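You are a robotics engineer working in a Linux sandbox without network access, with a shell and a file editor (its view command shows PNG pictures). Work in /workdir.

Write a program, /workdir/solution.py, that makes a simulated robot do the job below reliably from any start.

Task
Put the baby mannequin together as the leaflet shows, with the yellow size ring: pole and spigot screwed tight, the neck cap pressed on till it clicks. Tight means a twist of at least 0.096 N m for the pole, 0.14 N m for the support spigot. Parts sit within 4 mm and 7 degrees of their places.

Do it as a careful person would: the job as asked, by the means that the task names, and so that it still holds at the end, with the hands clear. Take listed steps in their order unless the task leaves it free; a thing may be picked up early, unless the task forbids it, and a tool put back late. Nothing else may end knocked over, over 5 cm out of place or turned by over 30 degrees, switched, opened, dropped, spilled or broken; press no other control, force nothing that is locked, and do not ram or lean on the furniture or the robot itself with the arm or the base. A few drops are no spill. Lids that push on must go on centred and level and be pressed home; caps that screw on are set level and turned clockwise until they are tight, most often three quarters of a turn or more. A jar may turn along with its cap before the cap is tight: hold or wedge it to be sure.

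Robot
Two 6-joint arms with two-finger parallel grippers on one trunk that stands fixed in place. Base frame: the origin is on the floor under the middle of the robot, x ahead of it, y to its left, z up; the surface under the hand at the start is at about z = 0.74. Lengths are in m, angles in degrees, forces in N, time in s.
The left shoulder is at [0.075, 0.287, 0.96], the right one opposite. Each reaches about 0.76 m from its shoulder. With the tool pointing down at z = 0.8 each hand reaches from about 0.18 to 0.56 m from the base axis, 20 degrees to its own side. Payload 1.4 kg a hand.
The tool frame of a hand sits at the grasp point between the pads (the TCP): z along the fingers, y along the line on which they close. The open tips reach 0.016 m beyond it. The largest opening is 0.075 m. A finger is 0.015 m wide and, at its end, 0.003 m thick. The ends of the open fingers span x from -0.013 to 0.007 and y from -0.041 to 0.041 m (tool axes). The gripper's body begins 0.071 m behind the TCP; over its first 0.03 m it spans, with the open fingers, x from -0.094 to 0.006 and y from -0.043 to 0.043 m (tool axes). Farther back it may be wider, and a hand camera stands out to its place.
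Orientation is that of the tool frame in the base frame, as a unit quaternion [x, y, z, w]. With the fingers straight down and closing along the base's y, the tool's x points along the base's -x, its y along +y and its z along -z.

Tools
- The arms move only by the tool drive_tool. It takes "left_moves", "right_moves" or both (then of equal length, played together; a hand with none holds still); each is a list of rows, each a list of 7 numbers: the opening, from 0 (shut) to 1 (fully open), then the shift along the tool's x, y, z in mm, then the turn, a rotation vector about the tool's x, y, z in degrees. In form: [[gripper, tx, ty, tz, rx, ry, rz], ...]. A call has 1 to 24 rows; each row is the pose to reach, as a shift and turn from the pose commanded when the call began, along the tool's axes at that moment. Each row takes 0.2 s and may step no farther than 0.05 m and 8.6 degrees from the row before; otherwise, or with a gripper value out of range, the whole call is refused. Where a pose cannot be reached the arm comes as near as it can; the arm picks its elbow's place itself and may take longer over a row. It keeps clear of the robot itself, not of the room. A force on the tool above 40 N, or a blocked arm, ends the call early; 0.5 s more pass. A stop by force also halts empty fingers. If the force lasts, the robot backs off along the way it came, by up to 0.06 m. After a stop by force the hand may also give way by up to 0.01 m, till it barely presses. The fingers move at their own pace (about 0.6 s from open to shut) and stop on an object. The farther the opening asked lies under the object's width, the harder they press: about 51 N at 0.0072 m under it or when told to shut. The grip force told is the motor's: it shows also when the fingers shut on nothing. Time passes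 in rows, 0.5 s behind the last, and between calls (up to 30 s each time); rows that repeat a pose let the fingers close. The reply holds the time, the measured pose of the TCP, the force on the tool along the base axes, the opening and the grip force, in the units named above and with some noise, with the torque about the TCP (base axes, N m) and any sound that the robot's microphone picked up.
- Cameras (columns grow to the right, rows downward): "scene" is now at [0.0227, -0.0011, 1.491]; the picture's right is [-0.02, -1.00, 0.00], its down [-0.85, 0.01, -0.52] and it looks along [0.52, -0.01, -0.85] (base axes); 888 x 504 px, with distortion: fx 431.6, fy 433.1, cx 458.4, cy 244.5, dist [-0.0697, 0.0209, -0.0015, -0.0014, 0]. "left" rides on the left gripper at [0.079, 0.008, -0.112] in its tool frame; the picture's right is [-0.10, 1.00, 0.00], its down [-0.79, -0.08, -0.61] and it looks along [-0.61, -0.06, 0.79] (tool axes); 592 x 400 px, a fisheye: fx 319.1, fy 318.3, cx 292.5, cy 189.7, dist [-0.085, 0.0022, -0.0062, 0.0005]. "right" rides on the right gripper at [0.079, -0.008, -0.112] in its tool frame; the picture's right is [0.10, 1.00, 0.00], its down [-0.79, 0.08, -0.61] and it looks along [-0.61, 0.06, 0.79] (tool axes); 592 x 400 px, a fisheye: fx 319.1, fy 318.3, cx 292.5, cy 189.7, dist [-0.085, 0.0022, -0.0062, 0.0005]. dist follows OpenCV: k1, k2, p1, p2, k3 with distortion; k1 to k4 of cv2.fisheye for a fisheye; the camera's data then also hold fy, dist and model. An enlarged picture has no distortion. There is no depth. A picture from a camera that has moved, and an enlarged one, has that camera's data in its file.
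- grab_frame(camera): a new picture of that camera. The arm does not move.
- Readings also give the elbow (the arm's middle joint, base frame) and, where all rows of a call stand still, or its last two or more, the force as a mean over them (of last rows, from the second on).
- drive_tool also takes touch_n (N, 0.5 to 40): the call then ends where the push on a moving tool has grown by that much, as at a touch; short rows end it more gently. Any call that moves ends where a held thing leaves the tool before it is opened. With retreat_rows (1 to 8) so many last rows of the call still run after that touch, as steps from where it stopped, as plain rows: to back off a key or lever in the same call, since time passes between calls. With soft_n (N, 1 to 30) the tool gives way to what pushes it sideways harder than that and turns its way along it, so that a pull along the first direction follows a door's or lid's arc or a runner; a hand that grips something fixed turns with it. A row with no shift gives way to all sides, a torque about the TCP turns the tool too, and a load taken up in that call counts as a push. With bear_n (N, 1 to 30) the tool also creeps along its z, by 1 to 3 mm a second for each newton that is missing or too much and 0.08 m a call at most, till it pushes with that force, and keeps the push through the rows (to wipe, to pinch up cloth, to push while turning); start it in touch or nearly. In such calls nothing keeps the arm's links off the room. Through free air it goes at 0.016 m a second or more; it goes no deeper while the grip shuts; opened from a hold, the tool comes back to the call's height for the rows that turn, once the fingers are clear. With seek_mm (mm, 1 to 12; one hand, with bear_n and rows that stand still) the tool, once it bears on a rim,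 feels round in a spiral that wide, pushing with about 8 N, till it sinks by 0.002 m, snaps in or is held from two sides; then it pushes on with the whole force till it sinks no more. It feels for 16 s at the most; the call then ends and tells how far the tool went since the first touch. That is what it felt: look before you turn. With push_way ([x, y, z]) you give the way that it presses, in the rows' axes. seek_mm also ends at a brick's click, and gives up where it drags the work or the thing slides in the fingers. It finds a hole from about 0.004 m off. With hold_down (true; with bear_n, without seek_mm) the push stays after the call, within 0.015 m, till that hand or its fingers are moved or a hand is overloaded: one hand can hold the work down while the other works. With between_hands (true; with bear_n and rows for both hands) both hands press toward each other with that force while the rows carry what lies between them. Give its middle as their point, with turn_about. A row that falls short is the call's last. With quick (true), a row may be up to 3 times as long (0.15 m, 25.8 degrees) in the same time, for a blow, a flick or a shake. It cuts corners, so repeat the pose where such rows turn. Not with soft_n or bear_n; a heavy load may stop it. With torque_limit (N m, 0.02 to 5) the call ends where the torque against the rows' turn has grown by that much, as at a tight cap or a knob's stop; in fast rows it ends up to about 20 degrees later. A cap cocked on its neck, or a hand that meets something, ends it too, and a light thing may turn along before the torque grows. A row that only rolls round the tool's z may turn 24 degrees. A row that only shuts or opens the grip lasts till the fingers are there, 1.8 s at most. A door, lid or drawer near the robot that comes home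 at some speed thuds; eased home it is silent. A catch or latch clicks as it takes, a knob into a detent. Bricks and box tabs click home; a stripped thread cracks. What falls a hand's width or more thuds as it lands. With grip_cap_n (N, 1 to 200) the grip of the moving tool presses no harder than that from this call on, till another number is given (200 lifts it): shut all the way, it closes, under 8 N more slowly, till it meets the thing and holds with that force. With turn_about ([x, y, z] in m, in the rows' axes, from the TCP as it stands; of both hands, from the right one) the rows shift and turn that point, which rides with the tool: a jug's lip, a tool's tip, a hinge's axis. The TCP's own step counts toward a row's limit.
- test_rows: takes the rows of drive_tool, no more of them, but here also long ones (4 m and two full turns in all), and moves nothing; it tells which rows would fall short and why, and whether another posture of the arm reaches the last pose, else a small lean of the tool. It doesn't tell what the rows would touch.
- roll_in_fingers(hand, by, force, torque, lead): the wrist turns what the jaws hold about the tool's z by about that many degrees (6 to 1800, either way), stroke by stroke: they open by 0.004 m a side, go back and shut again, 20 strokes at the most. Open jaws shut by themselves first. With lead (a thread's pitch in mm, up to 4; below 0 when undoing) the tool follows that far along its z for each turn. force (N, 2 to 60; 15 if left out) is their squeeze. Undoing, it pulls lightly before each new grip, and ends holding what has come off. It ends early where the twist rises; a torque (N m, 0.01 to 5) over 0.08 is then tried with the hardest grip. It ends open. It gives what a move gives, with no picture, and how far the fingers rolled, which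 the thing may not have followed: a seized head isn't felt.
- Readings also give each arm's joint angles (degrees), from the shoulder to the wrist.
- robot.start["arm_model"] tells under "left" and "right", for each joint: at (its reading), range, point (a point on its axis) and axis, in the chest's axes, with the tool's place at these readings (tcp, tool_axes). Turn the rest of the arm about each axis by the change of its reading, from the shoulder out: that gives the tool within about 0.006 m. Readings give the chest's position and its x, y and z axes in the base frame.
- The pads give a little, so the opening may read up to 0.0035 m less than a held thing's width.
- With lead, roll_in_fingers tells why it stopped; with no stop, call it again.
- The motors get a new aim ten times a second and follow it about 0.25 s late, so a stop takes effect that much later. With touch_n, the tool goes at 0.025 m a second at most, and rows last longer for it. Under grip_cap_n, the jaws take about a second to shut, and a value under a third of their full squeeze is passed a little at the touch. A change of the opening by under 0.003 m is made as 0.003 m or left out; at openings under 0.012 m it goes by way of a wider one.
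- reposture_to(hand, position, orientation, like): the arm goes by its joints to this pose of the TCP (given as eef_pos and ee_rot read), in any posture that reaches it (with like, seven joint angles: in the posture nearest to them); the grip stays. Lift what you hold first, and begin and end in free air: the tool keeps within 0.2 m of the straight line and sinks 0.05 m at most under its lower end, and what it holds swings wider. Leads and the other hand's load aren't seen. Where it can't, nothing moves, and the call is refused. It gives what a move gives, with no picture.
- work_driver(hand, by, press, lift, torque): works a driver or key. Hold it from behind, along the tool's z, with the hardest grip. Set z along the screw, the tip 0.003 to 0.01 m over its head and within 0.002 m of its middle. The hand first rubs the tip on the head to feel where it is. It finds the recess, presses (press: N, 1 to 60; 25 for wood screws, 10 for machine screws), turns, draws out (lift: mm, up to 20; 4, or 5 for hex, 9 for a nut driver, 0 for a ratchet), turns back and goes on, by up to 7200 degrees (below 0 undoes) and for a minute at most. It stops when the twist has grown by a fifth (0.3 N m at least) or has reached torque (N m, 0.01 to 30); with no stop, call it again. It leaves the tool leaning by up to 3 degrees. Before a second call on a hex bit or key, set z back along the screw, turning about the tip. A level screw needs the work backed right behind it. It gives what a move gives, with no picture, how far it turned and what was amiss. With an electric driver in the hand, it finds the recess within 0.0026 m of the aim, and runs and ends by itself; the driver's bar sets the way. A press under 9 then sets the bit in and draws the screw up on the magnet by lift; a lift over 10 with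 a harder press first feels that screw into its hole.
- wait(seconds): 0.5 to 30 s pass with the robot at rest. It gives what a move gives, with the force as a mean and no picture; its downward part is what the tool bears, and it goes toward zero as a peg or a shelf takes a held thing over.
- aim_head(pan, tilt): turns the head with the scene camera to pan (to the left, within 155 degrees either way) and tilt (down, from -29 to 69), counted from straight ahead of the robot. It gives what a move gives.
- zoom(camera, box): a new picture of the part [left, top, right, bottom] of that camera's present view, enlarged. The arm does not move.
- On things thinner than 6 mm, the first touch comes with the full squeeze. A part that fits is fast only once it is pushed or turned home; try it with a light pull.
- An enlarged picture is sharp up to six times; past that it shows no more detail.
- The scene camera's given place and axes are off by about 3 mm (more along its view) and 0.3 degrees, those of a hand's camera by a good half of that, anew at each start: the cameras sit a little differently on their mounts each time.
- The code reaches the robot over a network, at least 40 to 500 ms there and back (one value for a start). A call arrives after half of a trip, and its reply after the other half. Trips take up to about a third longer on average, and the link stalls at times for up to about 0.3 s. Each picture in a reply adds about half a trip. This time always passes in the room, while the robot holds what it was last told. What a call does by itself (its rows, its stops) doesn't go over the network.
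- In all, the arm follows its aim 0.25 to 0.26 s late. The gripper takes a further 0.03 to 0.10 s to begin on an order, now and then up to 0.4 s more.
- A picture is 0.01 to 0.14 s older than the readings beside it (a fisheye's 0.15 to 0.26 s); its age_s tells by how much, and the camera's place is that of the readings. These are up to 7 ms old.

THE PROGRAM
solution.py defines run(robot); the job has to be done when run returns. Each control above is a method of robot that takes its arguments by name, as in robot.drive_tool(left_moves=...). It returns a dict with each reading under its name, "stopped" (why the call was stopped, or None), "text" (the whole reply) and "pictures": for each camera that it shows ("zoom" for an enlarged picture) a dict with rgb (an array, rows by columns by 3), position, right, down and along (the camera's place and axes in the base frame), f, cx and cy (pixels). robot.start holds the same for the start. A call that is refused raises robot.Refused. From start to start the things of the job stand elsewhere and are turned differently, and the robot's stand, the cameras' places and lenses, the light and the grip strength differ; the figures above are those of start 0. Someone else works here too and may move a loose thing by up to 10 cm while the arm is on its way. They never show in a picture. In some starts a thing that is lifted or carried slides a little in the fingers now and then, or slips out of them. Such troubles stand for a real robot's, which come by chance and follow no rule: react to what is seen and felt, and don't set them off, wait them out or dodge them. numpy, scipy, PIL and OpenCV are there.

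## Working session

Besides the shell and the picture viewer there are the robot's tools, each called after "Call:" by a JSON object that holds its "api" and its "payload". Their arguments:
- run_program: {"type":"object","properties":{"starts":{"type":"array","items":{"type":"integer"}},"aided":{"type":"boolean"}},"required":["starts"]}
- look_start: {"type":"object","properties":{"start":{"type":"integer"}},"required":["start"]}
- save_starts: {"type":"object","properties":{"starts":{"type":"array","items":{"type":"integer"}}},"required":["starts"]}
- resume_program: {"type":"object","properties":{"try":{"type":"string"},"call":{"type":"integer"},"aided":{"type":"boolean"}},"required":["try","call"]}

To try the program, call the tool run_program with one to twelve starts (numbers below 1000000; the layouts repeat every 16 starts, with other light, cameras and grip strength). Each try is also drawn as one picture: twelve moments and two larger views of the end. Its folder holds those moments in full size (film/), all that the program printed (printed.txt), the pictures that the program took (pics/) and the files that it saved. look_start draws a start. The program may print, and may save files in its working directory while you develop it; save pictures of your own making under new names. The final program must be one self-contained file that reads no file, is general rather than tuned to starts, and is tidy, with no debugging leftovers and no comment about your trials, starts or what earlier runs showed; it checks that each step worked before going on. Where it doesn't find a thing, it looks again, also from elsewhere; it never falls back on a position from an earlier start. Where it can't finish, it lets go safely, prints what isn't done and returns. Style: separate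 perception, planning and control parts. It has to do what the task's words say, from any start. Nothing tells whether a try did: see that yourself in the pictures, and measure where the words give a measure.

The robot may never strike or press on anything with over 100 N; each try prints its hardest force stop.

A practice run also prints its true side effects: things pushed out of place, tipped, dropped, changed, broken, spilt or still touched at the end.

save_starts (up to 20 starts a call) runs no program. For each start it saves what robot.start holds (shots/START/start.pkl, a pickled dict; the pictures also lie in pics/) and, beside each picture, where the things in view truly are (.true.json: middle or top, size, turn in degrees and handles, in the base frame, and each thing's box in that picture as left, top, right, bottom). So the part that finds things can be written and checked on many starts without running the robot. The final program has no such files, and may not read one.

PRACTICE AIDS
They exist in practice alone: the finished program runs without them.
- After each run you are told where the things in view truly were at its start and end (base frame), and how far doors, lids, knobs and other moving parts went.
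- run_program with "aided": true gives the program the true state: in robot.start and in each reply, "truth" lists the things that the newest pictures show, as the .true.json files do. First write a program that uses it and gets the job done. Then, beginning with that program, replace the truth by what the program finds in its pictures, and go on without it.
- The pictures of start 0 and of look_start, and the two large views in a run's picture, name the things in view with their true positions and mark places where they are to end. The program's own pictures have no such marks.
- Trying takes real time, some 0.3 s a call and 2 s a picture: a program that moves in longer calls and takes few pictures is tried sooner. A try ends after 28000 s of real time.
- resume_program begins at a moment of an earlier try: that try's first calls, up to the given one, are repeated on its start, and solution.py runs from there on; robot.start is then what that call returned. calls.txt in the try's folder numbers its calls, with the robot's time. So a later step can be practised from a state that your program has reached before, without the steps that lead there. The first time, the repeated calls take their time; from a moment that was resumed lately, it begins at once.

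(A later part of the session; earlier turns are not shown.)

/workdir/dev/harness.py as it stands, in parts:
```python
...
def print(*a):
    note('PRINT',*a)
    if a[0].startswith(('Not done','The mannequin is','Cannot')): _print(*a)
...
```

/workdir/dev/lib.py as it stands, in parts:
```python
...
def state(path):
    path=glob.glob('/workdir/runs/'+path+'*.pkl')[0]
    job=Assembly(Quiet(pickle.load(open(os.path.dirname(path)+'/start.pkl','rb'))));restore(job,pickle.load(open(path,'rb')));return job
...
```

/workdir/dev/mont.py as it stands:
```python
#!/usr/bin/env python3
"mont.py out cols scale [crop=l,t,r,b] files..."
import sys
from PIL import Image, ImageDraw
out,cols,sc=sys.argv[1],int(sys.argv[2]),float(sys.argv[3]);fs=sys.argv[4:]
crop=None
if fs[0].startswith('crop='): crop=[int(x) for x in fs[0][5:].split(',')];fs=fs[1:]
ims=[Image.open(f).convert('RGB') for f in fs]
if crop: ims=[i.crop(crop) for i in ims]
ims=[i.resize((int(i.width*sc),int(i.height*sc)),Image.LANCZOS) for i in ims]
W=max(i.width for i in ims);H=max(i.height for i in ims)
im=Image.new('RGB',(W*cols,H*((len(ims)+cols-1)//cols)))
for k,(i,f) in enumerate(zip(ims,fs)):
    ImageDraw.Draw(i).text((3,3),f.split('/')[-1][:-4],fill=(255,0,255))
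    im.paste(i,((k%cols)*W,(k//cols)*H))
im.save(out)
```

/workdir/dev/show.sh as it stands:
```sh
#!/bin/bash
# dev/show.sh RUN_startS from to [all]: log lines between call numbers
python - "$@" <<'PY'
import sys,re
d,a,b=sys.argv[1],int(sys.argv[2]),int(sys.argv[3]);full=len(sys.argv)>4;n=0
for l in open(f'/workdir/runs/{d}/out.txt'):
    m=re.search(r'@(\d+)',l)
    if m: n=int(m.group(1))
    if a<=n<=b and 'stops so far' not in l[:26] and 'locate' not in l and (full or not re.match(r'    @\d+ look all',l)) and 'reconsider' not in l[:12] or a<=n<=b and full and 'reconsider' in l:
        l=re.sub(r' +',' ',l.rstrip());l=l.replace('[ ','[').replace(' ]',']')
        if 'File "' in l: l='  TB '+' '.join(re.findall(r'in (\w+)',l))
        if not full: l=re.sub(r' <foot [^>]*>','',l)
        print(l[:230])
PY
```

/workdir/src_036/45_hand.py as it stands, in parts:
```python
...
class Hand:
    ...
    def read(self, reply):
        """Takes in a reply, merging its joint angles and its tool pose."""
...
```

Call:
{"api": "run_program", "payload": {"starts": [106,110,101,96], "aided": true}}

```text
start 106: the program ran to its end; ended at 437 s after 238 calls; force stops 0; side effects: none; picture: runs/038_start106/film.png
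truly, at the start (base frame, m): mannequin foot middle [0.471, 0.12, 0.756], turned 179.0 degrees; cover ring middle [0.632, 0.173, 0.746], turned -161.0 degrees; yellow size ring middle [0.598, -0.34, 0.749], turned 140.0 degrees; hip piece middle [0.405, 0.323, 0.807], turned -88.0 degrees; waist piece middle [0.573, 0.324, 0.787], turned -9.0 degrees; chest piece middle [0.484, 0.575, 0.809], turned 42.0 degrees; neck piece middle [0.4, -0.34, 0.761], turned 38.0 degrees; mannequin arm middle [0.631, -0.267, 0.761], turned 153.0 degrees; mannequin arm middle [0.693, -0.014, 0.763], turned 4.0 degrees; pole middle [0.324, -0.26, 0.749], turned -12.0 degrees; support spigot middle [0.529, -0.306, 0.752], turned 131.0 degrees; neck cap middle [0.671, -0.326, 0.753], turned 1.0 degrees; blue size ring middle [0.564, -0.223, 0.749], turned -67.0 degrees; returns tray middle [0.54, -0.73, 0.775], turned -86.0 degrees; peg board middle [0.382, -0.09, 0.752], turned -90.0 degrees
truly, at the end (base frame, m): mannequin foot middle [0.471, 0.12, 0.756], turned 179.0 degrees; cover ring middle [0.632, 0.173, 0.746], turned -161.0 degrees; yellow size ring middle [0.598, -0.34, 0.749], turned 140.0 degrees; hip piece middle [0.405, 0.323, 0.807], turned -88.0 degrees; waist piece middle [0.573, 0.324, 0.787], turned -9.0 degrees; chest piece middle [0.484, 0.575, 0.809], turned 42.0 degrees; neck piece middle [0.5, -0.047, 0.761], turned 178.0 degrees; mannequin arm middle [0.631, -0.267, 0.761], turned 153.0 degrees; mannequin arm middle [0.693, -0.014, 0.763], turned 4.0 degrees; pole middle [0.324, -0.26, 0.749], turned -12.0 degrees; support spigot middle [0.529, -0.306, 0.752], turned 131.0 degrees; neck cap middle [0.338, 0.051, 0.753], turned 67.0 degrees; peg board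 middle [0.382, -0.09, 0.752], turned -90.0 degrees; arm holder middle [0.635, -0.138, 0.817], turned -67.0 degrees; blue size ring middle [0.564, -0.223, 0.749], turned -67.0 degrees

start 110: the program ran to its end; ended at 455 s after 249 calls; force stops 0; side effects: wj blue ring was pushed out of place; picture: runs/038_start110/film.png
truly, at the start (base frame, m): mannequin foot middle [0.464, 0.159, 0.756], turned -174.0 degrees; cover ring middle [0.633, -0.243, 0.746], turned -4.0 degrees; yellow size ring middle [0.415, -0.295, 0.749], turned 19.0 degrees; hip piece middle [0.494, 0.379, 0.807], turned -82.0 degrees; waist piece middle [0.701, 0.131, 0.787], turned -68.0 degrees; chest piece middle [0.473, 0.615, 0.809], turned 172.0 degrees; neck piece middle [0.379, -0.199, 0.761], turned -17.0 degrees; mannequin arm middle [0.687, -0.184, 0.761], turned -175.0 degrees; mannequin arm middle [0.551, -0.037, 0.766], turned -160.0 degrees; pole middle [0.317, -0.167, 0.749], turned -68.0 degrees; support spigot middle [0.671, -0.044, 0.752], turned 2.0 degrees; neck cap middle [0.515, -0.236, 0.753], turned 95.0 degrees; peg board middle [0.382, -0.04, 0.752], turned -90.0 degrees; returns tray middle [0.54, -0.68, 0.775], turned -86.0 degrees; blue size ring middle [0.472, -0.14, 0.749], turned -90.0 degrees; arm holder middle [0.564, -0.104, 0.817], turned -88.0 degrees
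truly, at the end (base frame, m): mannequin foot middle [0.464, 0.159, 0.756], turned -174.0 degrees; cover ring middle [0.633, -0.243, 0.746], turned -4.0 degrees; yellow size ring middle [0.415, -0.295, 0.749], turned 19.0 degrees; hip piece middle [0.494, 0.379, 0.807], turned -82.0 degrees; waist piece middle [0.701, 0.131, 0.787], turned -68.0 degrees; chest piece middle [0.473, 0.615, 0.809], turned 172.0 degrees; neck piece middle [0.375, -0.392, 0.761], turned 96.0 degrees; mannequin arm middle [0.687, -0.184, 0.761], turned -175.0 degrees; mannequin arm middle [0.551, -0.037, 0.766], turned -160.0 degrees; pole middle [0.317, -0.167, 0.749], turned -68.0 degrees; support spigot middle [0.671, -0.044, 0.752], turned 2.0 degrees; neck cap middle [0.37, 0.305, 0.753], turned -122.0 degrees; blue size ring middle [0.445, -0.088, 0.749], turned -54.0 degrees; arm holder middle [0.564, -0.104, 0.817], turned -88.0 degrees; returns tray middle [0.54, -0.68, 0.775], turned -86.0 degrees; peg board middle [0.382, -0.04, 0.752], turned -90.0 degrees

start 101: the program ran to its end; ended at 257 s after 103 calls; force stops 0; side effects: wj form cap on the floor; picture: runs/038_start101/film.png
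truly, at the start (base frame, m): mannequin foot middle [0.5, 0.12, 0.756], turned -90.0 degrees; cover ring middle [0.354, 0.022, 0.746], turned 27.0 degrees; yellow size ring middle [0.683, 0.089, 0.749], turned -60.0 degrees; hip piece middle [0.4, 0.34, 0.807], turned -80.0 degrees; waist piece middle [0.575, 0.347, 0.787], turned -104.0 degrees; chest piece middle [0.566, 0.549, 0.809], turned 45.0 degrees; neck piece middle [0.709, -0.109, 0.761], turned 80.0 degrees; mannequin arm middle [0.558, -0.34, 0.762], turned 72.0 degrees; mannequin arm middle [0.492, -0.115, 0.763], turned 109.0 degrees; pole middle [0.412, -0.167, 0.761], turned -152.0 degrees; support spigot middle [0.613, -0.022, 0.752], turned -14.0 degrees; neck cap middle [0.488, -0.379, 0.753], turned 115.0 degrees; blue size ring middle [0.478, -0.201, 0.749], turned -101.0 degrees; peg board middle [0.39, -0.118, 0.752], turned -96.0 degrees
truly, at the end (base frame, m): mannequin foot middle [0.5, 0.12, 0.756], turned -90.0 degrees; cover ring middle [0.354, 0.022, 0.746], turned 27.0 degrees; yellow size ring middle [0.683, 0.089, 0.749], turned -60.0 degrees; hip piece middle [0.4, 0.34, 0.807], turned -80.0 degrees; waist piece middle [0.575, 0.347, 0.787], turned -104.0 degrees; chest piece middle [0.566, 0.549, 0.809], turned 45.0 degrees; neck piece middle [0.709, -0.109, 0.761], turned 80.0 degrees; mannequin arm middle [0.558, -0.34, 0.762], turned 72.0 degrees; mannequin arm middle [0.492, -0.115, 0.763], turned 109.0 degrees; pole middle [0.412, -0.167, 0.761], turned -152.0 degrees; support spigot middle [0.613, -0.022, 0.752], turned -14.0 degrees; neck cap middle [-0.44, -1.214, 0.016], turned 97.0 degrees
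CRASH AttributeError("'Trouble' object has no attribute 'startswith'")

start 96: the program ran to its end; ended at 361 s after 191 calls; force stops 0; side effects: none; picture: runs/038_start96/film.png
truly, at the start (base frame, m): mannequin foot middle [0.409, 0.007, 0.756], turned 81.0 degrees; cover ring middle [0.497, -0.16, 0.746], turned -68.0 degrees; yellow size ring middle [0.408, -0.484, 0.749], turned 152.0 degrees; hip piece middle [0.462, 0.229, 0.807], turned -91.0 degrees; waist piece middle [0.61, 0.21, 0.787], turned 86.0 degrees; chest piece middle [0.45, 0.413, 0.809], turned 167.0 degrees; neck piece middle [0.362, -0.368, 0.761], turned 148.0 degrees; mannequin arm middle [0.601, -0.433, 0.763], turned 52.0 degrees; mannequin arm middle [0.546, 0.045, 0.762], turned -38.0 degrees; pole middle [0.419, -0.164, 0.749], turned -9.0 degrees; support spigot middle [0.61, -0.113, 0.752], turned 59.0 degrees; neck cap middle [0.511, -0.36, 0.753], turned -85.0 degrees; peg board middle [0.36, -0.222, 0.752], turned -83.0 degrees; blue size ring middle [0.472, -0.29, 0.749], turned -90.0 degrees; arm holder middle [0.63, -0.234, 0.817], turned -88.0 degrees
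truly, at the end (base frame, m): mannequin foot middle [0.409, 0.007, 0.756], turned 81.0 degrees; cover ring middle [0.497, -0.16, 0.746], turned -68.0 degrees; yellow size ring middle [0.408, -0.484, 0.749], turned 152.0 degrees; hip piece middle [0.462, 0.229, 0.807], turned -91.0 degrees; waist piece middle [0.61, 0.21, 0.787], turned 86.0 degrees; chest piece middle [0.45, 0.413, 0.809], turned 167.0 degrees; neck piece middle [0.408, -0.34, 0.762], turned 175.0 degrees; mannequin arm middle [0.602, -0.432, 0.763], turned 46.0 degrees; mannequin arm middle [0.546, 0.045, 0.762], turned -38.0 degrees; pole middle [0.419, -0.164, 0.749], turned -9.0 degrees; support spigot middle [0.61, -0.113, 0.752], turned 59.0 degrees; neck cap middle [0.351, 0.159, 0.753], turned 44.0 degrees; blue size ring middle [0.472, -0.29, 0.749], turned -90.0 degrees; peg board middle [0.36, -0.222, 0.752], turned -83.0 degrees; arm holder middle [0.63, -0.234, 0.817], turned -88.0 degrees
CRASH AttributeError("'Trouble' object has no attribute 'startswith'")
```

```bash
cd /workdir; for s in 106 110 101 96; do echo "== $s"; grep -E '^(plan|PRINT|FOUND|RIGHTED|SETUP|=====|END|Trace)|HEARD|width|seek' runs/038_start$s/out.txt | grep -v 'stops so far' | tail -n +3 | cut -c1-170; done
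```

```text
== 106
plan cap @45 cpu47 1.94 ['r w22 t55'] True [ 497 -147  863]
  width 22.0 22.5 54.5
plan cap @59 cpu50 0.65 ['r w24 t55'] True [ 497 -147  863]
    HEARD heard: thud
===== cap0 @65 sim 146 real 237 cpu 52
  seek 1 ['<cap [ 439 -291  756] y-15 t133 err [-3.  -1.5  2. ] t133>']
FOUND <cap [ 439 -291  756] y-15 t133 err [-3.  -1.5  2. ] t133>
plan cap @83 cpu67 inf [] False False
  width 50.0 55.03 55.8
plan cap @97 cpu82 2.99 ['r w52 t9', 'l w22 t131'] False [340  50 741]
  width 22.1 22.5 55.4
plan cap @123 cpu85 0.02 ['l w24 t92'] True [340  50 741]
RIGHTED <cap [338  51 753] y67 t0 err [-2.1 -0.2  0.4] t0>
plan neck @144 cpu89 2.14 ['r w54 t50'] True [ 501 -151  876]
  width 52.9 54.0 55.5
plan neck @159 cpu91 1.13 ['r w55 t51'] True [ 501 -151  876]
    HEARD heard: thud
===== neck0 @165 sim 313 real 545 cpu 93
  seek 1 ['<neck [ 462 -112  762] y-35 t157 err [-2.8 -0.8  0.5] t157>']
FOUND <neck [ 462 -112  762] y-35 t157 err [-2.8 -0.8  0.5] t157>
plan neck @183 cpu123 inf [] False False
  width 52.7 54.19 55.3
plan neck @199 cpu152 3.67 ['r w55 t50', 'l w54 t132'] False [500 -49 741]
  width 52.9 54.0 54.9
plan neck @224 cpu156 0.15 ['l w55 t96'] True [500 -49 741]
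RIGHTED <neck [500 -47 761] y178 t0 err [-1.6 -1.   0.6] t0>
END sim 436.1 real 810 cpu 158 MB 424 {'drive_tool': (102, 432), 'aim_head': (1, 2), 'grab_frame': (49, 86), 'zoom': (86, 113)}
== 110
plan cap @47 cpu49 2.67 ['r w22 t45'] True [ 517 -267  863]
  width 22.3 22.5 53.8
plan cap @63 cpu52 0.97 ['r w24 t45'] True [ 517 -252  863]
===== cap0 @69 sim 147 real 253 cpu 53
  seek 1 ['<blue [ 472 -140  749] y-90 t0 err [-28.2  45.3   0. ] t0>', '<cap [ 433 -191  756] y166 t133 err [-3.3 -6.5  2.5] t133>']
FOUND <cap [ 433 -191  756] y166 t133 err [-3.3 -6.5  2.5] t133>
plan cap @89 cpu77 inf [] False False
  width 52.5 55.03 54.4
plan cap @102 cpu98 2.61 ['r w54 t30', 'l w22 t132'] False [370 300 741]
  width 22.6 22.5 53.9
plan cap @124 cpu101 0.06 ['l w25 t90'] True [370 300 741]
RIGHTED <cap [370 305 753] y-122 t0 err [-1.5 -5.   0.4] t0>
plan neck @146 cpu104 2.26 ['r w54 t55'] True [ 441 -211  876]
  width 52.5 54.0 54.1
plan neck @160 cpu107 0.69 ['r w54 t55'] True [ 441 -211  876]
    HEARD heard: thud
===== neck0 @166 sim 312 real 577 cpu 108
  seek 1 ['<neck [ 391 -179  762] y-61 t158 err [-2.3 -7.4  0.2] t158>']
FOUND <neck [ 391 -179  762] y-61 t158 err [-2.3 -7.4  0.2] t158>
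plan neck @186 cpu126 inf [] False False
  width 51.0 54.11 54.0
plan neck @207 cpu145 2.99 ['l w53 t41', 'r w54 t144'] False [ 370 -400  741]
  width 52.5 54.0 54.0
plan neck @235 cpu150 0.08 ['r w54 t94'] True [ 370 -400  741]
RIGHTED <neck [ 375 -392  761] y96 t0 err [-1.9 -9.2  0.6] t0>
END sim 453.6 real 842 cpu 153 MB 698 {'drive_tool': (105, 448), 'aim_head': (1, 2), 'grab_frame': (49, 92), 'zoom': (94, 120)}
== 101
plan cap @45 cpu53 1.76 ['r w22 t55'] True [ 387 -272  863]
  width 22.1 22.5 59.0
plan cap @57 cpu56 0.46 ['r w24 t56'] True [ 387 -272  863]
    HEARD heard: thud, thud
===== cap0 @63 sim 158 real 258 cpu 57
  seek 1 []
  seek 2 []
  seek 3 []
  seek 4 []
  seek 5 []
  seek 6 []
  seek 7 []
PRINT not seen
Traceback (most recent call last):
Traceback (most recent call last):
END sim 256.4 real 392 cpu 75 MB 351 {'drive_tool': (40, 179), 'aim_head': (1, 2), 'grab_frame': (26, 64), 'zoom': (36, 51)}
== 96
plan cap @45 cpu48 2.28 ['r w22 t55'] True [ 477 -392  863]
  width 22.2 22.5 50.2
plan cap @65 cpu51 1.05 ['r w24 t54'] True [ 477 -392  863]
===== cap0 @71 sim 142 real 238 cpu 52
  seek 1 ['<cap [ 541 -442  756] y2 t153 err [ 1.  -0.3  0.3] t152>']
FOUND <cap [ 541 -442  756] y2 t153 err [ 1.  -0.3  0.3] t152>
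plan cap @89 cpu63 inf [] False False
  width 52.0 55.03 51.0
plan cap @105 cpu74 2.59 ['r w54 t40', 'l w22 t153'] False [350 160 741]
  width 22.6 22.5 51.4
plan cap @127 cpu77 0.08 ['l w24 t93'] True [350 160 741]
RIGHTED <cap [351 159 753] y44 t0 err [-1.6  0.7  0.4] t0>
plan neck @148 cpu83 2.32 ['r w54 t55'] True [ 410 -395  876]
  width 52.8 54.0 51.2
plan neck @161 cpu86 0.7 ['r w55 t55'] True [ 410 -395  876]
===== neck0 @167 sim 289 real 525 cpu 87
  seek 1 ['<neck [ 408 -340  762] y175 t157 err [0.7 3.  8.3] t126>']
FOUND <neck [ 408 -340  762] y175 t157 err [0.7 3.  8.3] t126>
plan neck @185 cpu108 inf [] False False
plan neck @188 cpu142 inf [] False False
PRINT the neck is not where it was
Traceback (most recent call last):
Traceback (most recent call last):
END sim 360.2 real 678 cpu 158 MB 457 {'drive_tool': (76, 347), 'aim_head': (1, 2), 'grab_frame': (39, 67), 'zoom': (75, 81)}
```

```bash
cd /workdir; dev/show.sh 036_start107 105 135 all | cut -c1-190; echo; dev/show.sh 036_start104 815 890 all | cut -c1-190; echo;  dev/show.sh 036_start106 780 815 all | cut -c1-190
```

```text
 @113 look all 0.57 r2.0 pole [0.46, 0.0, 0.29] n23 d1.4/2.6 <pole [668 -277 789] y-59 t90 err [5.9 0.6 3.6] t93>
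 @113 look* all 0.63 r2.0 pole [0.69, 0.0, 0.67] n44 d10.2/1.3 <pole [668 -277 789] y-59 t90 err [11.6 5.6 0.9] t90>
 @113 look* all 0.65 r2.0 pole [0.77, 0.0, 0.74] n48 d0.3/0.1 <pole [668 -277 789] y-59 t90 err [3.6 -1.5 0.7] t91>
plan pole @113 cpu73 4.1 ['r w19 t46'] False [350 147 750]
 @118 look all 0.64 r1.3 pole [0.74, 0.0, 0.65] n44 d1.1/0.1 <pole [344 167 786] y155 t89 err [2.6 12.7 -1.] t91>
 @118 look* all 0.64 r1.3 pole [0.74, 0.0, 0.65] n44 d1.2/0.2 <pole [344 167 786] y155 t89 err [2.6 12.8 -1.] t91>
 @118 look* all 0.66 r1.3 pole [0.79, 0.0, 0.77] n51 d0.3/0.4 <pole [344 167 786] y155 t89 err [2.6 1.5 -0.8] t89>
PRINT The pole: a pose is out of reach.
  TB line np solve
===== trouble @118 sim 226 real 466 cpu 77
 @122 look all 0.66 r0.7 pole [0.79, 0.0, 0.79] n51 d0.1/0.1 <pole [344 167 786] y156 t89 err [2.6 1.5 -0.7] t89>
 put down [-0.5 -2.48 0.4 -4.34 -2.17 2.83]
===== pole1 @132 sim 257 real 509 cpu 81

plan arm @816 cpu224 inf [] False False
 @820 look all 0.66 r1.3
 reconsider [-0.0, -0.0] 0.0 [] <arm [697 -265 812] y-32 t2 err [-2.5 -2.3 3.3] t7> <arm [697 -265 812] y-32 t2 err [3.9 -2.8 1.2] t8>
 @821 look all 0.67 r0.3 arm [0.77, 0.61] n31 d6.0/4.8 <arm [697 -265 812] y-32 t2 err [1. -2.5 -0.5] t5>
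 @824 look all 0.76 r1.4 arm [0.81, 0.0] n22 d1.6/1.3 <arm [697 -265 812] y-32 t2 err [1.5 -3. 0.2] t5>
 trimmed [0.31 -0.72 0.32 7.14 -10.05 -0.08]
 width 52.0 49.56 59.6
 @837 look DENIED all 0.38 r2.2 arm [0.86, 0.0] n2 d0.3/0.3 <arm [703 -264 851] y-32 t7 err [-4.9 -0.1 4.2] t7>
 @837 look* DENIED all 0.38 r2.2 arm [0.86, 0.0] n2 d0.2/0.7 <arm [703 -264 851] y-32 t7 err [-4.9 0. 4.2] t7>
 @837 look* DENIED all 0.36 r2.2 arm [0.29, 0.0] n2 d0.9/0.5 <arm [703 -264 851] y-32 t7 err [1.5 -0.7 -12.7] t14>
 @837 look* DENIED all 0.36 r2.1 arm [0.17, 0.0] n1 d0.2/0.1 <arm [703 -264 851] y-32 t7 err [-5. -0.5 4.] t6>
PRINT The arm: the arm is not where it was.
  TB pick confirm
===== trouble @837 sim 1380 real 2269 cpu 248
 @840 look DENIED all 0.37 r2.0 arm [0.1, 0.0] n0 d0.3/0.1 <arm [703 -264 851] y-32 t7 err [-4.8 -0.5 4.1] t6>
 @840 look* DENIED all 0.38 r2.0 arm [0.89, 0.0] n1 d1.6/0.7 <arm [703 -264 851] y-32 t7 err [-4.6 0.4 4.3] t6>
 @840 look* DENIED all 0.36 r2.0 arm [0.24, 0.0] n1 d2.0/3.2 <arm [703 -264 851] y-32 t7 err [-5.1 -1.2 0.] t4>
 @840 look* DENIED all 0.35 r2.3 arm [0.29, 0.0] n4 d2.3/3.9 <arm [703 -264 851] y-32 t7 err [-6.7 1.7 3.4] t10>
 put down [-0.81 -1.06 0.8 5.99 2.28 -5.41]
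 @849 look* DENIED all 0.26 arm [0.26] n13 d3.3/9.7 <arm [612 -56 763] y136 t103 err [-8.4 -21.4 51.8] t98>
 @849 look* DENIED all 0.23 arm [0.23] n12 d1.0/0.9 <arm [612 -56 763] y136 t103 err [-20.2 -19.2 48.] t102>
===== arm2 @851 sim 1417 real 2320 cpu 256
plan arm @856 cpu257 4.24 ['r w42 t38', 'l w49 t150'] True [427 128 1031]
 @860 look all 0.46 r0.8
 reconsider [0.0, 0.0, 0.0, 0.0, 0.0, 0.0, 0.0, 0.0, 0.0, 0.0, 0.0, 0.0, 0.0, 0.0] 0.0 [] <arm [612 -56 763] y136 t103 err [-3.3 -5.4 3.5] t104> <arm [612 -56 763] y136 t103 err [-1.5 -2.1 2
 @861 look all 0.48 r0.4 arm [0.63, 0.85] n42 d5.7/1.9 <arm [612 -56 763] y136 t103 err [-0.6 -3. 0.4] t104>
 @864 look all 0.44 r1.1 arm [0.61, 0.8] n38 d2.1/0.5 <arm [612 -56 763] y136 t103 err [-0.1 -1.5 1.3] t104>
 @864 look* all 0.46 r0.8 arm [0.77, 0.84] n42 d7.8/13.5 <arm [612 -56 763] y136 t103 err [0.4 -1.9 0.7] t103>
PRINT The arm: a pose is out of reach.
  TB line np solve
===== trouble @864 sim 1435 real 2350 cpu 261
===== arm2 @868 sim 1451 real 2365 cpu 264
plan arm @873 cpu265 5.2 ['r w42 t22', 'l w49 t140'] True [426 128 1031]
 @877 look all 0.57 r1.4
 reconsider [0.71, 0.0, 0.74, 0.54, 0.58, 0.71, 0.46, 0.4, 0.68, 0.18, 0.75, 0.03, 0.0] 0.8 [0.71, 0.74, 0.71] <arm [612 -56 763] y136 t103 err [-0.5 -1.7 2.4] t103> <arm [612 -56 763] y136 
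 @878 look all 0.61 r0.4 arm [0.83, 0.87] n57 d1.8/0.5 <arm [612 -56 763] y136 t103 err [-0.4 -0.6 0.9] t103>
 @881 look all 0.55 r1.0 arm [0.8, 0.0] n43 d0.7/0.6 <arm [612 -56 763] y136 t103 err [-0.3 -0.3 1.9] t103>
 trimmed [0.29 0.1 -0.74 0.54 -0.87 4.8]
 width 41.3 41.76 59.9
 @886 look all 0.64 r2.0 arm [0.77, 0.0] n25 d1.9/0.8 <arm [612 -56 799] y137 t103 err [2. 0.2 1.9] t103>
plan arm @886 cpu271 3.94 ['r w43 t22', 'l w49 t140'] True [426 128 1031]
 @890 look all 0.61 r2.5 arm [0.75, 0.38] n38 d0.8/1.3 <arm [553 -252 1043] y42 t59 err [-0.9 -1. 1.3] t59>
 @890 look* all 0.61 r2.6 arm [0.75, 0.37] n38 d0.8/1.5 <arm [553 -252 1043] y42 t59 err [-1. -0.8 1.5] t59>
 @890 look* all 0.60 r2.4 arm [0.71, 0.34] n38 d1.1/0.8 <arm [553 -252 1043] y42 t59 err [-0.9 -1.1 1.1] t59>

 @783 look DENIED all 0.43 arm [0.16] n8 d0.1/0.1 <arm [396 -13 997] y-89 t3 err [-1.6 -5.5 -2.2] t2>
 @783 look* DENIED all 0.11 arm [0.11] n5 d3.6/3.0 <arm [396 -13 997] y-89 t3 err [-14.2 -35.9 25.4] t4>
 @783 look* DENIED all 0.17 arm [0.17] n8 d2.7/1.6 <arm [396 -13 997] y-89 t3 err [6.8 -37.4 29.7] t2>
 @785 look all 0.62 r2.4 arm [0.2, 0.69] n48 d3.5/5.3 <arm [396 -13 997] y-89 t3 err [-0.6 0. 0.8] t2> foot [0.41, 0.62] n371 d1.0/1.1 <foot [394 99 756] y94 t0 err [-1.5 0.2 1.7] t0>
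 @785 look* DENIED all 0.60 r1.8 arm [0.14, 0.61] n44 d11.2/3.9 <arm [396 -13 997] y-89 t3 err [-3.3 1.9 10.9] t4> foot [0.39, 0.61] n361 d1.1/1.3 <foot [394 99 756] y94 t0 err [-1.4 0.2 1.7
 @785 look all 0.62 r2.4 arm [0.2, 0.69] n48 d3.4/5.2 <arm [396 -13 997] y-89 t3 err [-0.6 0. 0.8] t2> foot [0.41, 0.62] n372 d1.0/1.3 <foot [394 99 756] y94 t0 err [-1.5 0.2 1.6] t0>
 align 0.45 [0.45]
 seat True 2.18 2.5 <arm [396 -13 997] y-89 t3 err [-0.6 0. 0.8] t2> <chest [394 99 1046] y-89 t0 err [-1.5 0.2 0.2] t0>
===== arm2 @785 sim 1302 real 2066 cpu 197
plan arm @792 cpu198 9.34 ['r w49 t43', 'l w42 t163'] True [391 175 1031]
 @796 look all 0.76 r1.5
 reconsider [0.0, -0.0, 0.0, 0.0, 0.0, 0.0, 0.0, 0.0, 0.0, 0.0, 0.0, 0.0, 0.0] 0.0 [0.0, 0.0] <arm [693 -14 763] y4 t103 err [-2.6 -0.4 2.3] t102> <arm [693 -14 763] y4 t103 err [-1. 1. 2.] 
 @797 look all 0.77 r0.1 arm [0.77, 0.0] n47 d2.6/0.4 <arm [693 -14 763] y4 t103 err [-1. 1. 0.9] t102>
 @800 look all 0.74 r2.8 arm [0.7, 0.0] n38 d0.9/0.6 <arm [693 -14 763] y4 t103 err [-0.6 1.5 1.5] t103>
 trimmed [-12.71 22.36 -13.28 -46.26 -5.79 21.03]
 width 0.0 49.33 38.5
PRINT The arm: the fingers have missed the arm.
  TB fetch grip
===== trouble @812 sim 1355 real 2127 cpu 203
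===== arm2 @815 sim 1367 real 2138 cpu 205
```

```bash
cd /workdir; cat src/45_hand.py | sed -n 40,206p
```

```text
    spacing = np.sqrt(shape.areas.sum() / 160)
    points = apply(T, cloud(shape, spacing))
    return np.c_[points, np.full(len(points), 0.3 * spacing)]


def tool_balls(opening):
    side = FINGER_BALLS + (0, min(opening, OPEN) / 2, 0, 0)
    return np.r_[PALM_BALLS, side, side * (1, -1, 1, 1)]


class Hand:
    """An arm's readings, and a running estimate of how the true arm differs from them.

    The differences are: an offset of each joint, a shift and turn of the shoulder, the joints'
    give under weight, their backlash, a shift of the tool, and a rest that fades with travel.
    """
    OFFSET, SHOULDER, GIVE, LASH, TOOL, REST = (slice(6 * i, 6 * i + 6) for i in range(6))
    USUAL = np.r_[0, 0.008, -0.005, 0.045, 0, 0, 0.011, 0, -0.003, 0, -0.018, 0,
                  0, 0.001, 0.001, 0.011, 0.011, 0, -0.0023, -0.0015, 0, -0.0013, -0.002, -0.0015,
                  np.zeros(12)]
    SPREAD = np.r_[0.015, 0.018, 0.02, 0.035, 0.035, 0.04, 0.008, 0.005, 0.005, 0.005, 0.008, 0.004,
                   1e-6, 0.001, 0.002, 0.008, 0.008, 1e-6, [0.001] * 6,
                   [0.0007] * 3, [0.003] * 3, [0.001] * 3, [0.003] * 3]

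    def __init__(self, name, start):
        self.name, self.side = name, 1 if name == "left" else -1
        self.linkage = Linkage(self.side, start["arm_model"][name]["range"])
        self.shoulder = shift(np.round(start["chest position"], 3) + (0.06, 0.3 * self.side, 0))
        self.errors, self.covariance = self.USUAL.copy(), np.diag(self.SPREAD ** 2)
        self.q, self.lash, self.load = None, np.zeros(6), None
        self.tool = Frame(np.eye(4))
        self.fingers = [Body("finger", FINGERS[side], np.eye(4), self.tool) for side in (1, -1)]
        self.palm = Body("palm", PALM, np.eye(4), self.tool)
        self.camera = Body("camera", CAMERA, np.eye(4), self.tool)
        self.links = {i: Body("link", shape, np.eye(4)) for i, shape in LINKS.items()}
        self.read(start)
        self.mount = inv(self.told(self.q)) @ View.told(start["pictures"][name])

    def told(self, q):
        """The tool's pose as the motors give it."""
        return self.shoulder @ self.linkage.forward(q)

    def read(self, reply):
        """Takes in a reply, merging its joint angles and its tool pose."""
        q = np.radians(np.delete(reply[self.name + "_joint angles"], 2))
        T, J = self.told(q), self.linkage.jacobian(q)
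        R = Rotation.from_quat(reply[self.name + "_ee_rot"]).as_matrix()
        miss = np.r_[reply[self.name + "_eef_pos"] - T[:3, 3], rotvec(R @ T[:3, :3].T)]
        weights = np.repeat([0.12 * MM, 0.06 * DEG], 3) ** -2.0
        q += np.linalg.solve((J.T * weights) @ J + np.eye(6) / (0.06 * DEG) ** 2, J.T @ (weights * miss))
        if self.q is not None:
            step = q - self.q
            self.lash = np.clip(self.lash + step / (0.15 * DEG), -1, 1)
            fade = np.ones(len(self.errors))
            fade[self.REST] = np.exp(-max(np.abs(step).max() - 0.1 * DEG, 0) / 0.5)
            self.errors *= fade
            self.covariance = self.covariance * np.outer(fade, fade) + np.diag((1 - fade ** 2) * self.SPREAD ** 2)
        self.q, self.width = q, reply[self.name + "_width"]
        self.squeeze = reply[self.name + "_finger_force"]
        self.force = np.array(reply.get(self.name + "_mean force", reply[self.name + "_force"]))
        self._place()

    def _place(self):
        self.tool.T = self.true(self.q)
        for body, side in zip(self.fingers, (1, -1)):
            body.T = shift(EY * side * self.width / 2)
        frames = self.linkage.frames(self.actual())
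        for i, body in self.links.items():
            body.T = self.base() @ frames[i]

    def bodies(self):
        return [*self.fingers, self.palm, self.camera, *self.links.values()]

    def base(self):
        return self.shoulder @ untwist(self.errors[self.SHOULDER])

    def bias(self, q):
        """The true joint angles less the read ones."""
        e = self.errors
        return e[self.OFFSET] + e[self.GIVE] * self.torque(q) + e[self.LASH] * self.lash

    def torque(self, q):
        return self.linkage.weight(q) + self.load_torque(q)

    def load_torque(self, q):
        """What the weight of the thing held puts on the joints."""
        if self.load is None:
            return np.zeros(6)
        lever = self.linkage.forward(q)[:3, :3] @ apply(inv(self.tool.T), self.load.middle())
        weight = -9.81 * MASSES[self.load.name] * UP
        return self.linkage.jacobian(q).T @ np.r_[weight, np.cross(lever, weight)]

    def jacobian(self, point, actual=None):
        """How a point of the tool shifts, and how the tool turns, with each joint."""
        actual = self.actual() if actual is None else actual
        J = self.linkage.jacobian(actual)
        J[:3] += np.cross(J[3:].T, self.linkage.forward(actual)[:3, :3] @ np.asarray(point, float)).T
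        return np.kron(np.eye(2), self.base()[:3, :3]) @ J

    def true(self, q):
        e = self.errors
        return self.base() @ self.linkage.forward(q + self.bias(q)) @ untwist(e[self.TOOL] + e[self.REST])

    def rough(self, T):
        """The true joint angles for true tool poses."""
        return self.linkage.inverse(inv(self.base()) @ T)

    def solve(self, T):
        """The readings at which the tool truly has this pose; at a joint's end it leans, but keeps its place."""
        e, linkage = self.errors, self.linkage
        actual = self.rough(T @ inv(untwist(e[self.TOOL] + e[self.REST])))
        if self.margin(actual) < -6 * DEG:
            raise Trouble("a pose is out of reach")
        q = self.reading(actual)
        beyond = q.clip(linkage.low + DEG, linkage.high - DEG) - q
        if beyond.any():
            J = self.jacobian(np.zeros(3) if self.load is None else self.load.T[:3, 3], actual)
            A = J / np.repeat([MM, 3 * DEG], 3)[:, None]
            beyond[beyond == 0] = np.linalg.lstsq(A[:, beyond == 0], -A @ beyond, rcond=None)[0]
        return q + beyond

    def reading(self, actual):
        return actual - self.bias(actual - self.bias(actual))

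    def margin(self, actual):
        return self.linkage.margin(actual - self.errors[self.OFFSET])

    def _sensitivity(self):
        """How the tool's pose, along its own axes, depends on the differences."""
        actual, base = self.actual(), np.eye(6)
        T = self.linkage.forward(actual)
        J = self.linkage.jacobian(actual)
        base[:3, 3:] = np.cross(np.eye(3), T[:3, 3]).T
        into_tool = np.kron(np.eye(2), T[:3, :3].T)
        return np.c_[into_tool @ np.c_[J, base, J * self.torque(self.q), J * self.lash], np.eye(6), np.eye(6)]

    def prior(self):
        G = self._sensitivity()
        return Prior(self.tool, G @ self.covariance @ G.T + np.diag(np.repeat([0.2 * MM, 0.04 * DEG], 3) ** 2))

    def learn(self, prior, spread):
        """Takes in the pose, and its covariance, that a fit has given the tool."""
        gain = self.covariance @ self._sensitivity().T @ prior.information
        self.errors = self.errors + gain @ prior.miss()
        self.covariance = self.covariance - gain @ (np.linalg.inv(prior.information) - spread) @ gain.T
        self._place()

    def doubt(self):
        """How far off the estimate of the grasp point may be."""
        G = self._sensitivity()[:3]
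        return np.sqrt(np.trace(G @ self.covariance @ G.T))

    def actual(self):
        return self.q + self.bias(self.q)

    def cargo(self, opening):
        """The balls that cover the tool, so far open, and what it holds."""
        if self.load is None:
            return tool_balls(opening)
        return np.r_[tool_balls(self.width), cover_balls(self.load.shape, self.load.T)]

    def balls(self, actual, on_tool):
        """The centres of the balls that cover the arm at true joint angles, and their radii."""
        frames = self.linkage.frames(actual)
        sets = [(frames[i], b) for i, b in LINK_BALLS.items()] + [(frames[5] @ self.linkage.tool, on_tool)]
        centres = [b[:, :3] @ np.swapaxes(T[..., :3, :3], -1, -2) + T[..., None, :3, 3] for T, b in sets]
        return apply(self.base(), np.concatenate(centres, -2)), np.concatenate([b[:, 3] for _, b in sets])
```

```bash
cd /workdir; export OMP_NUM_THREADS=1; python - <<'E'
import pickle,numpy as np
np.set_printoptions(precision=1,suppress=True,linewidth=200)
for n,k,a,r in pickle.load(open('runs/036_start106/log.pkl','rb')):
    if 793<=n<=813 and k not in('zoom','grab_frame'):
        print(n,k,len(a.get('right_moves',[])),np.array(a.get('right_moves',[[0]*7])[-1]),np.array(r['right_eef_pos'])*1e3,np.delete(r['right_joint angles'],2),r['right_force'],r['stopped'],[l for l in r['text'].split('\n') if 'reach' in l or 'leant' in l])
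E
python dev/mont.py /tmp/a.png 1 0.8 runs/036_start106/0800_arm.jpg
```

```text
793 drive_tool 24 [  0.8 179.6 568.4  62.6 -40.  -23.9 -18.3] [ 588.2 -103.6  930.3] [19.7 33.  84.7 17.4 99.9 55.7] [-4.5, -2.6, -0.1] None []
794 drive_tool 17 [  0.8 113.3  44.9 106.4   3.2  -1.7   4.4] [632.5  12.2 813.9] [ 30.6  65.5  52.   22.  111.5  69.7] [2.1, 1.4, 0.5] None []
798 drive_tool 6 [ 0.8 -1.1 -1.1 26.7 -0.3 -0.4  0.1] [652.    9.8 792.7] [ 29.5  73.2  41.8  24.2 111.3  68.9] [5.5, 3.7, -0.5] None []
801 drive_tool 6 [ 0.8 -2.3  1.1 20.6 -0.7 -0.3  0.2] [675.5  15.8 805.9] [ 28.8  78.5  30.5  25.8 110.5  68. ] [-5.4, -2.9, 0.7] None []
802 drive_tool 4 [ 0.8 -6.6 11.7 -6.8 -1.4 -0.4  0.5] [682.4  18.5 825.2] [ 28.6  77.8  29.   25.7 109.9  68.3] [-5.7, -2.5, 1.3] None []
803 drive_tool 4 [ 0.8 -9.7 16.3 -7.9 -2.1 -0.3  1. ] [679.2  16.2 814.3] [ 28.5  78.9  28.2  26.9 109.8  68.1] [0.2, -0.4, -1.3] None []
804 drive_tool 5 [ 0.8  5.5 -9.2  4.2  1.3  0.5 -0.6] [681.3  18.5 822.7] [ 28.6  78.3  28.1  26.5 109.7  68.2] [-3.8, -2.2, 0.8] None []
805 drive_tool 5 [ 0.8 -4.2  7.  -3.5 -0.9 -0.3  0.4] [680.1  16.7 814.3] [ 28.4  78.4  29.4  25.6 109.3  68.1] [-4.0, -2.1, -0.7] None []
806 drive_tool 5 [ 0.8  4.  -6.4  4.1  0.4  0.3 -0.3] [681.6  17.7 818.8] [ 28.7  78.5  28.8  25.9 110.3  68.2] [-3.3, -1.3, 0.5] None []
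807 drive_tool 5 [ 0.8 -1.9  4.  -1.8 -0.3 -0.6  0.2] [679.2  18.9 819.6] [ 28.8  78.3  28.7  26.5 110.2  68.2] [-4.7, -2.8, 0.2] None []
808 drive_tool 6 [ 0.8 -0.1 -0.5 -1.6  0.4  0.2 -0.1] [674.7  14.9 800.9] [ 28.6  79.2  29.9  26.3 109.9  68.2] [0.8, 2.5, -0.7] None []
809 drive_tool 5 [  0.8   9.  -15.3   8.1   1.6   0.7  -0.7] [677.6  16.6 813. ] [ 28.6  78.6  28.8  26.9 109.8  68.3] [-4.0, -2.7, 1.0] None []
810 drive_tool 1 [0. 0. 0. 0. 0. 0. 0.] [682.4  19.3 814.8] [ 28.6  79.1  28.6  25.  109.9  68.3] [-0.8, 0.4, 1.4] None []
811 drive_tool 1 [0.9 0.  0.  0.  0.  0.  0. ] [681.7  18.  822.6] [ 28.7  78.3  28.4  26.2 110.3  68.4] [-4.2, -2.4, 0.4] None []
812 drive_tool 10 [  0.9 -23.8  23.4 -55.5  -2.7  -1.4   1.4] [662.9  14.3 876. ] [ 29.3  62.3  49.8  18.1 110.9  69. ] [3.3, 1.7, 1.4] None []
813 drive_tool 2 [  0.9 -10.4  18.5  -5.4  -2.5  -1.2   1.2] [660.6  12.5 871.5] [ 29.3  62.2  50.7  18.  111.   68.9] [-0.1, -1.0, -0.6] None []
```

View /tmp/a.png

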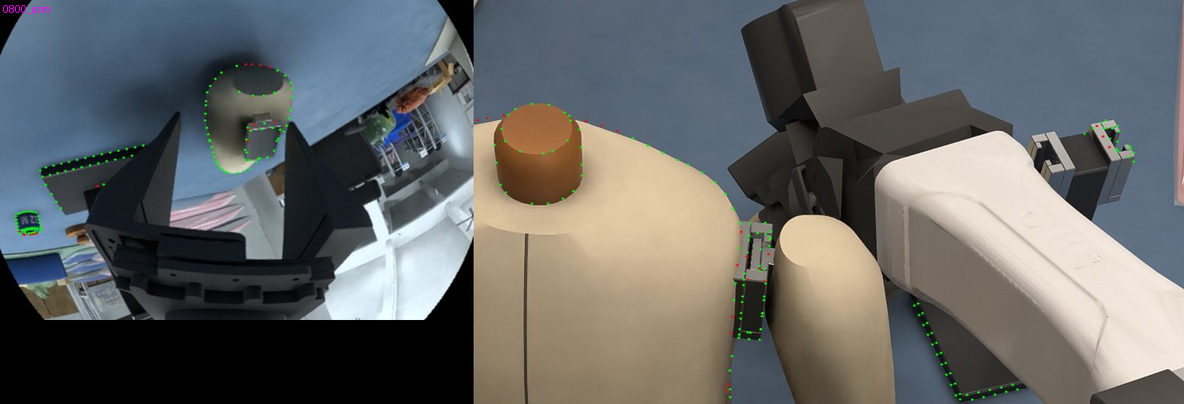

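```bash
cd /workdir; export OMP_NUM_THREADS=1; sed -n 1,93p src/40_kin.py | grep -v '^$' | head -80; python - <<'E'
exec(open('/workdir/dev/lib.py').read())
np.set_printoptions(precision=1,suppress=True,linewidth=200)
job=state('036_start106/state_0785');h=job.cell.hands[1];print(np.degrees(h.linkage.low),np.degrees(h.linkage.high))
for n,k,a,r in pickle.load(open('runs/036_start106/log.pkl','rb')):
    if n in(801,802): print(r['text'][:900]);print(np.array(a['right_moves']))
E
```

```text
# ======================================================================================
# Planning: the arm's linkage
# ======================================================================================
def rotations(axis, angles):
    """Rotation matrices about one axis, for an array of angles."""
    K = np.cross(np.eye(3), axis)
    angles = np.asarray(angles)[..., None, None]
    return np.eye(3) + np.sin(angles) * K + (1 - np.cos(angles)) * (K @ K)
def poses(R, p):
    T = np.zeros(np.broadcast_shapes(R.shape[:-2], np.shape(p)[:-1]) + (4, 4))
    T[..., :3, :3], T[..., :3, 3], T[..., 3, 3] = R, p, 1
    return T
def leaning(azimuth, tilt):
    """The tool's axes when it points down, tipped by tilt toward azimuth, its camera behind."""
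    return rotations(UP, azimuth) @ rotations(EY, -np.asarray(tilt)) @ np.diag([-1.0, 1, -1])
class Linkage:
    """The six joints of one arm, about its shoulder. Works on single postures and on arrays."""
    POINTS = np.array([(0, 0, 0), (20, 0, 0), (20, 0, 264), (-40, 0, 509), (-40, 0, 583), (-40, 0, 583)]) * MM
    TCP = np.array([44, 0, 166.3]) * MM
    STRETCHED = 24 * DEG
    def __init__(self, side, ranges):
        self.side = side
        self.low, self.high = np.radians(np.delete(np.array(ranges), 2, 0)).T
        self.low[2] = self.STRETCHED - 3 * DEG
        self.axes = np.array([-side * UP, EY, EY, EY, -side * EX, EY])
        self.rest = np.array([[1.0, 0, 0], [0, 0, -side], [0, side, 0]])
        self.tool = pose(self.rest, self.POINTS[5] + self.rest @ self.TCP)
    def frames(self, q):
        """How each of the six links has moved from its place at all angles zero."""
        q, T, links = np.asarray(q), np.eye(4), []
        for i, (point, axis) in enumerate(zip(self.POINTS, self.axes)):
            R = rotations(axis, q[..., i])
            T = T @ poses(R, point - R @ point)
            links.append(T)
        return links
    def forward(self, q):
        return self.frames(q)[5] @ self.tool
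    def jacobian(self, q):
        links = self.frames(q)
        tcp = (links[5] @ self.tool)[:3, 3]
        axes = np.array([T[:3, :3] @ axis for T, axis in zip(links, self.axes)])
        points = np.array([apply(T, point) for T, point in zip(links, self.POINTS)])
        return np.r_[np.cross(axes, tcp - points).T, axes.T]
    def inverse(self, T):
        """The posture with the elbow up; not a number where the pose is out of reach."""
        R = T[..., :3, :3]
        wrist = T[..., :3, 3] - R @ self.TCP
        azimuth = np.arctan2(wrist[..., 1], wrist[..., 0])
        M = rotations(UP, -azimuth) @ R @ self.rest.T
        s = -self.side
        pitch = np.arctan2(M[..., 0, 1] * s, M[..., 2, 1] * s) % (2 * np.pi)
        roll = np.arctan2(M[..., 1, 0] * s, -M[..., 1, 2] * s)
        (_, shoulder, elbow, knuckle, centre, _) = self.POINTS
        upper, fore, last = norm(elbow - shoulder), norm(knuckle - elbow), norm(centre - knuckle)
        x = np.hypot(wrist[..., 0], wrist[..., 1]) - shoulder[0] - last * np.sin(pitch)
        z = wrist[..., 2] - last * np.cos(pitch)
        c = (x * x + z * z - upper ** 2 - fore ** 2) / (2 * upper * fore)
        bend = np.arccos(np.where(np.abs(c) <= 1, c, np.nan))
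        lift = np.arctan2(x, z) - np.arctan2(fore * np.sin(bend), upper + fore * c)
        bend = bend + angle(knuckle - elbow, UP)
        return np.stack([s * azimuth, lift, bend, pitch - lift - bend,
                         np.arccos(np.clip(M[..., 1, 1], -1, 1)), roll], -1)
    def margin(self, q):
        """How far a posture is from the joints' ends and from the stretched arm."""
        ends = np.minimum(q - self.low, self.high - q).min(-1)
        return np.nan_to_num(np.minimum(ends, (q[..., 2] - self.STRETCHED) / 2), nan=-np.pi)
    def weight(self, q):
        """Roughly the torque that gravity puts on each joint."""
        links = self.frames(q)
        masses = [(1, (20, 0, 130), 1.4), (2, (-20, 0, 390), 1.0), (3, (-40, 0, 565), 0.8),
                  (5, (-40, -81 * self.side, 583), 0.6)]
        torques = np.zeros(6)
        for link, centre, mass in masses:
            centre = apply(links[link], np.array(centre) * MM)
            for j in range(link + 1):
                lever = centre - apply(links[j], self.POINTS[j])
                torques[j] += np.cross(lever, -9.81 * mass * UP) @ links[j][:3, :3] @ self.axes[j]
        return torques
[-148.  -88.   21.  -88.    2. -118.] [173. 118. 175.  88. 178. 118.]
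time: 1334.5
left_eef_pos: [0.1782, 0.5247, 0.9987]
left_ee_rot: [-0.515, 0.857, 0.009, 0.016]
left_force: [-0.5, -0.8, -0.4]
left_torque: [0.01, -0.01, -0.04]
left_width: 0.0745
left_finger_force: 0.1
left_joint angles: [-62.2, 3.8, 0.0, 96.1, 78.0, 90.0, -0.2]
left_elbow: [0.0771, 0.333, 1.2229]
right_eef_pos: [0.6755, 0.0158, 0.8059]
right_ee_rot: [0.369, 0.833, 0.174, 0.374]
right_force: [-5.4, -2.9, 0.7]
right_torque: [0.02, -0.04, 0.03]
right_width: 0.0637
right_finger_force: 0.1
right_joint angles: [28.8, 78.5, 0.0, 30.5, 25.8, 110.5, 68.0]
right_elbow: [0.3041, -0.1659, 1.0131]
right joints allow a turn about the tool's z of: [50.0, 0.0]
chest position: [-0.0001, -0.0001, 0.9601]
chest axes: [[1.0, 0.0, 0.0], [0.0, 1.0, 0.0], [0.0, 0.0, 1.0]]
head pan, tilt: [7.9, 56.0]
[[  0.8   7.1 -18.7  21.8   2.1   1.4  -1.3]
 [  0.8   6.2 -17.5  26.3   1.7   1.4  -1.2]
 [  0.8   5.3 -16.5  30.7   1.3   1.3  -1.1]
 [  0.8   5.3 -16.5  30.7   1.3   1.3  -1.1]
 [  0.8   5.3 -16.5  30.7   1.3   1.3  -1.1]
 [  0.8  -2.3   1.1  20.6  -0.7  -0.3   0.2]]
time: 1336.0
left_eef_pos: [0.1782, 0.5247, 0.9987]
left_ee_rot: [-0.515, 0.857, 0.009, 0.016]
left_force: [0.3, 0.6, 0.4]
left_torque: [0.0, 0.0, -0.04]
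left_width: 0.0745
left_finger_force: 0.1
left_joint angles: [-62.2, 3.8, 0.0, 96.1, 78.0, 90.0, -0.2]
left_elbow: [0.0771, 0.333, 1.2229]
right_eef_pos: [0.6824, 0.0185, 0.8252]
right_ee_rot: [0.372, 0.825, 0.192, 0.381]
right_force: [-5.7, -2.5, 1.3]
right_torque: [0.01, -0.01, 0.03]
right_width: 0.0637
right_finger_force: 0.0
right_joint angles: [28.6, 77.8, 0.0, 29.0, 25.7, 109.9, 68.3]
right_elbow: [0.304, -0.1671, 1.0162]
right joints allow a turn about the tool's z of: [50.0, 0.0]
chest position: [-0.0001, -0.0001, 0.9601]
chest axes: [[1.0, 0.0, 0.0], [0.0, 1.0, 0.0], [0.0, 0.0, 1.0]]
head pan, tilt: [7.9, 56.0]
[[  0.8  10.3 -23.   10.6   2.9   1.7  -0.4]
 [  0.8  20.5 -46.3  19.9   5.8   3.3  -0.8]
 [  0.8   7.1 -17.    7.5   2.2   1.5  -0.2]
 [  0.8  -6.6  11.7  -6.8  -1.4  -0.4   0.5]]
```

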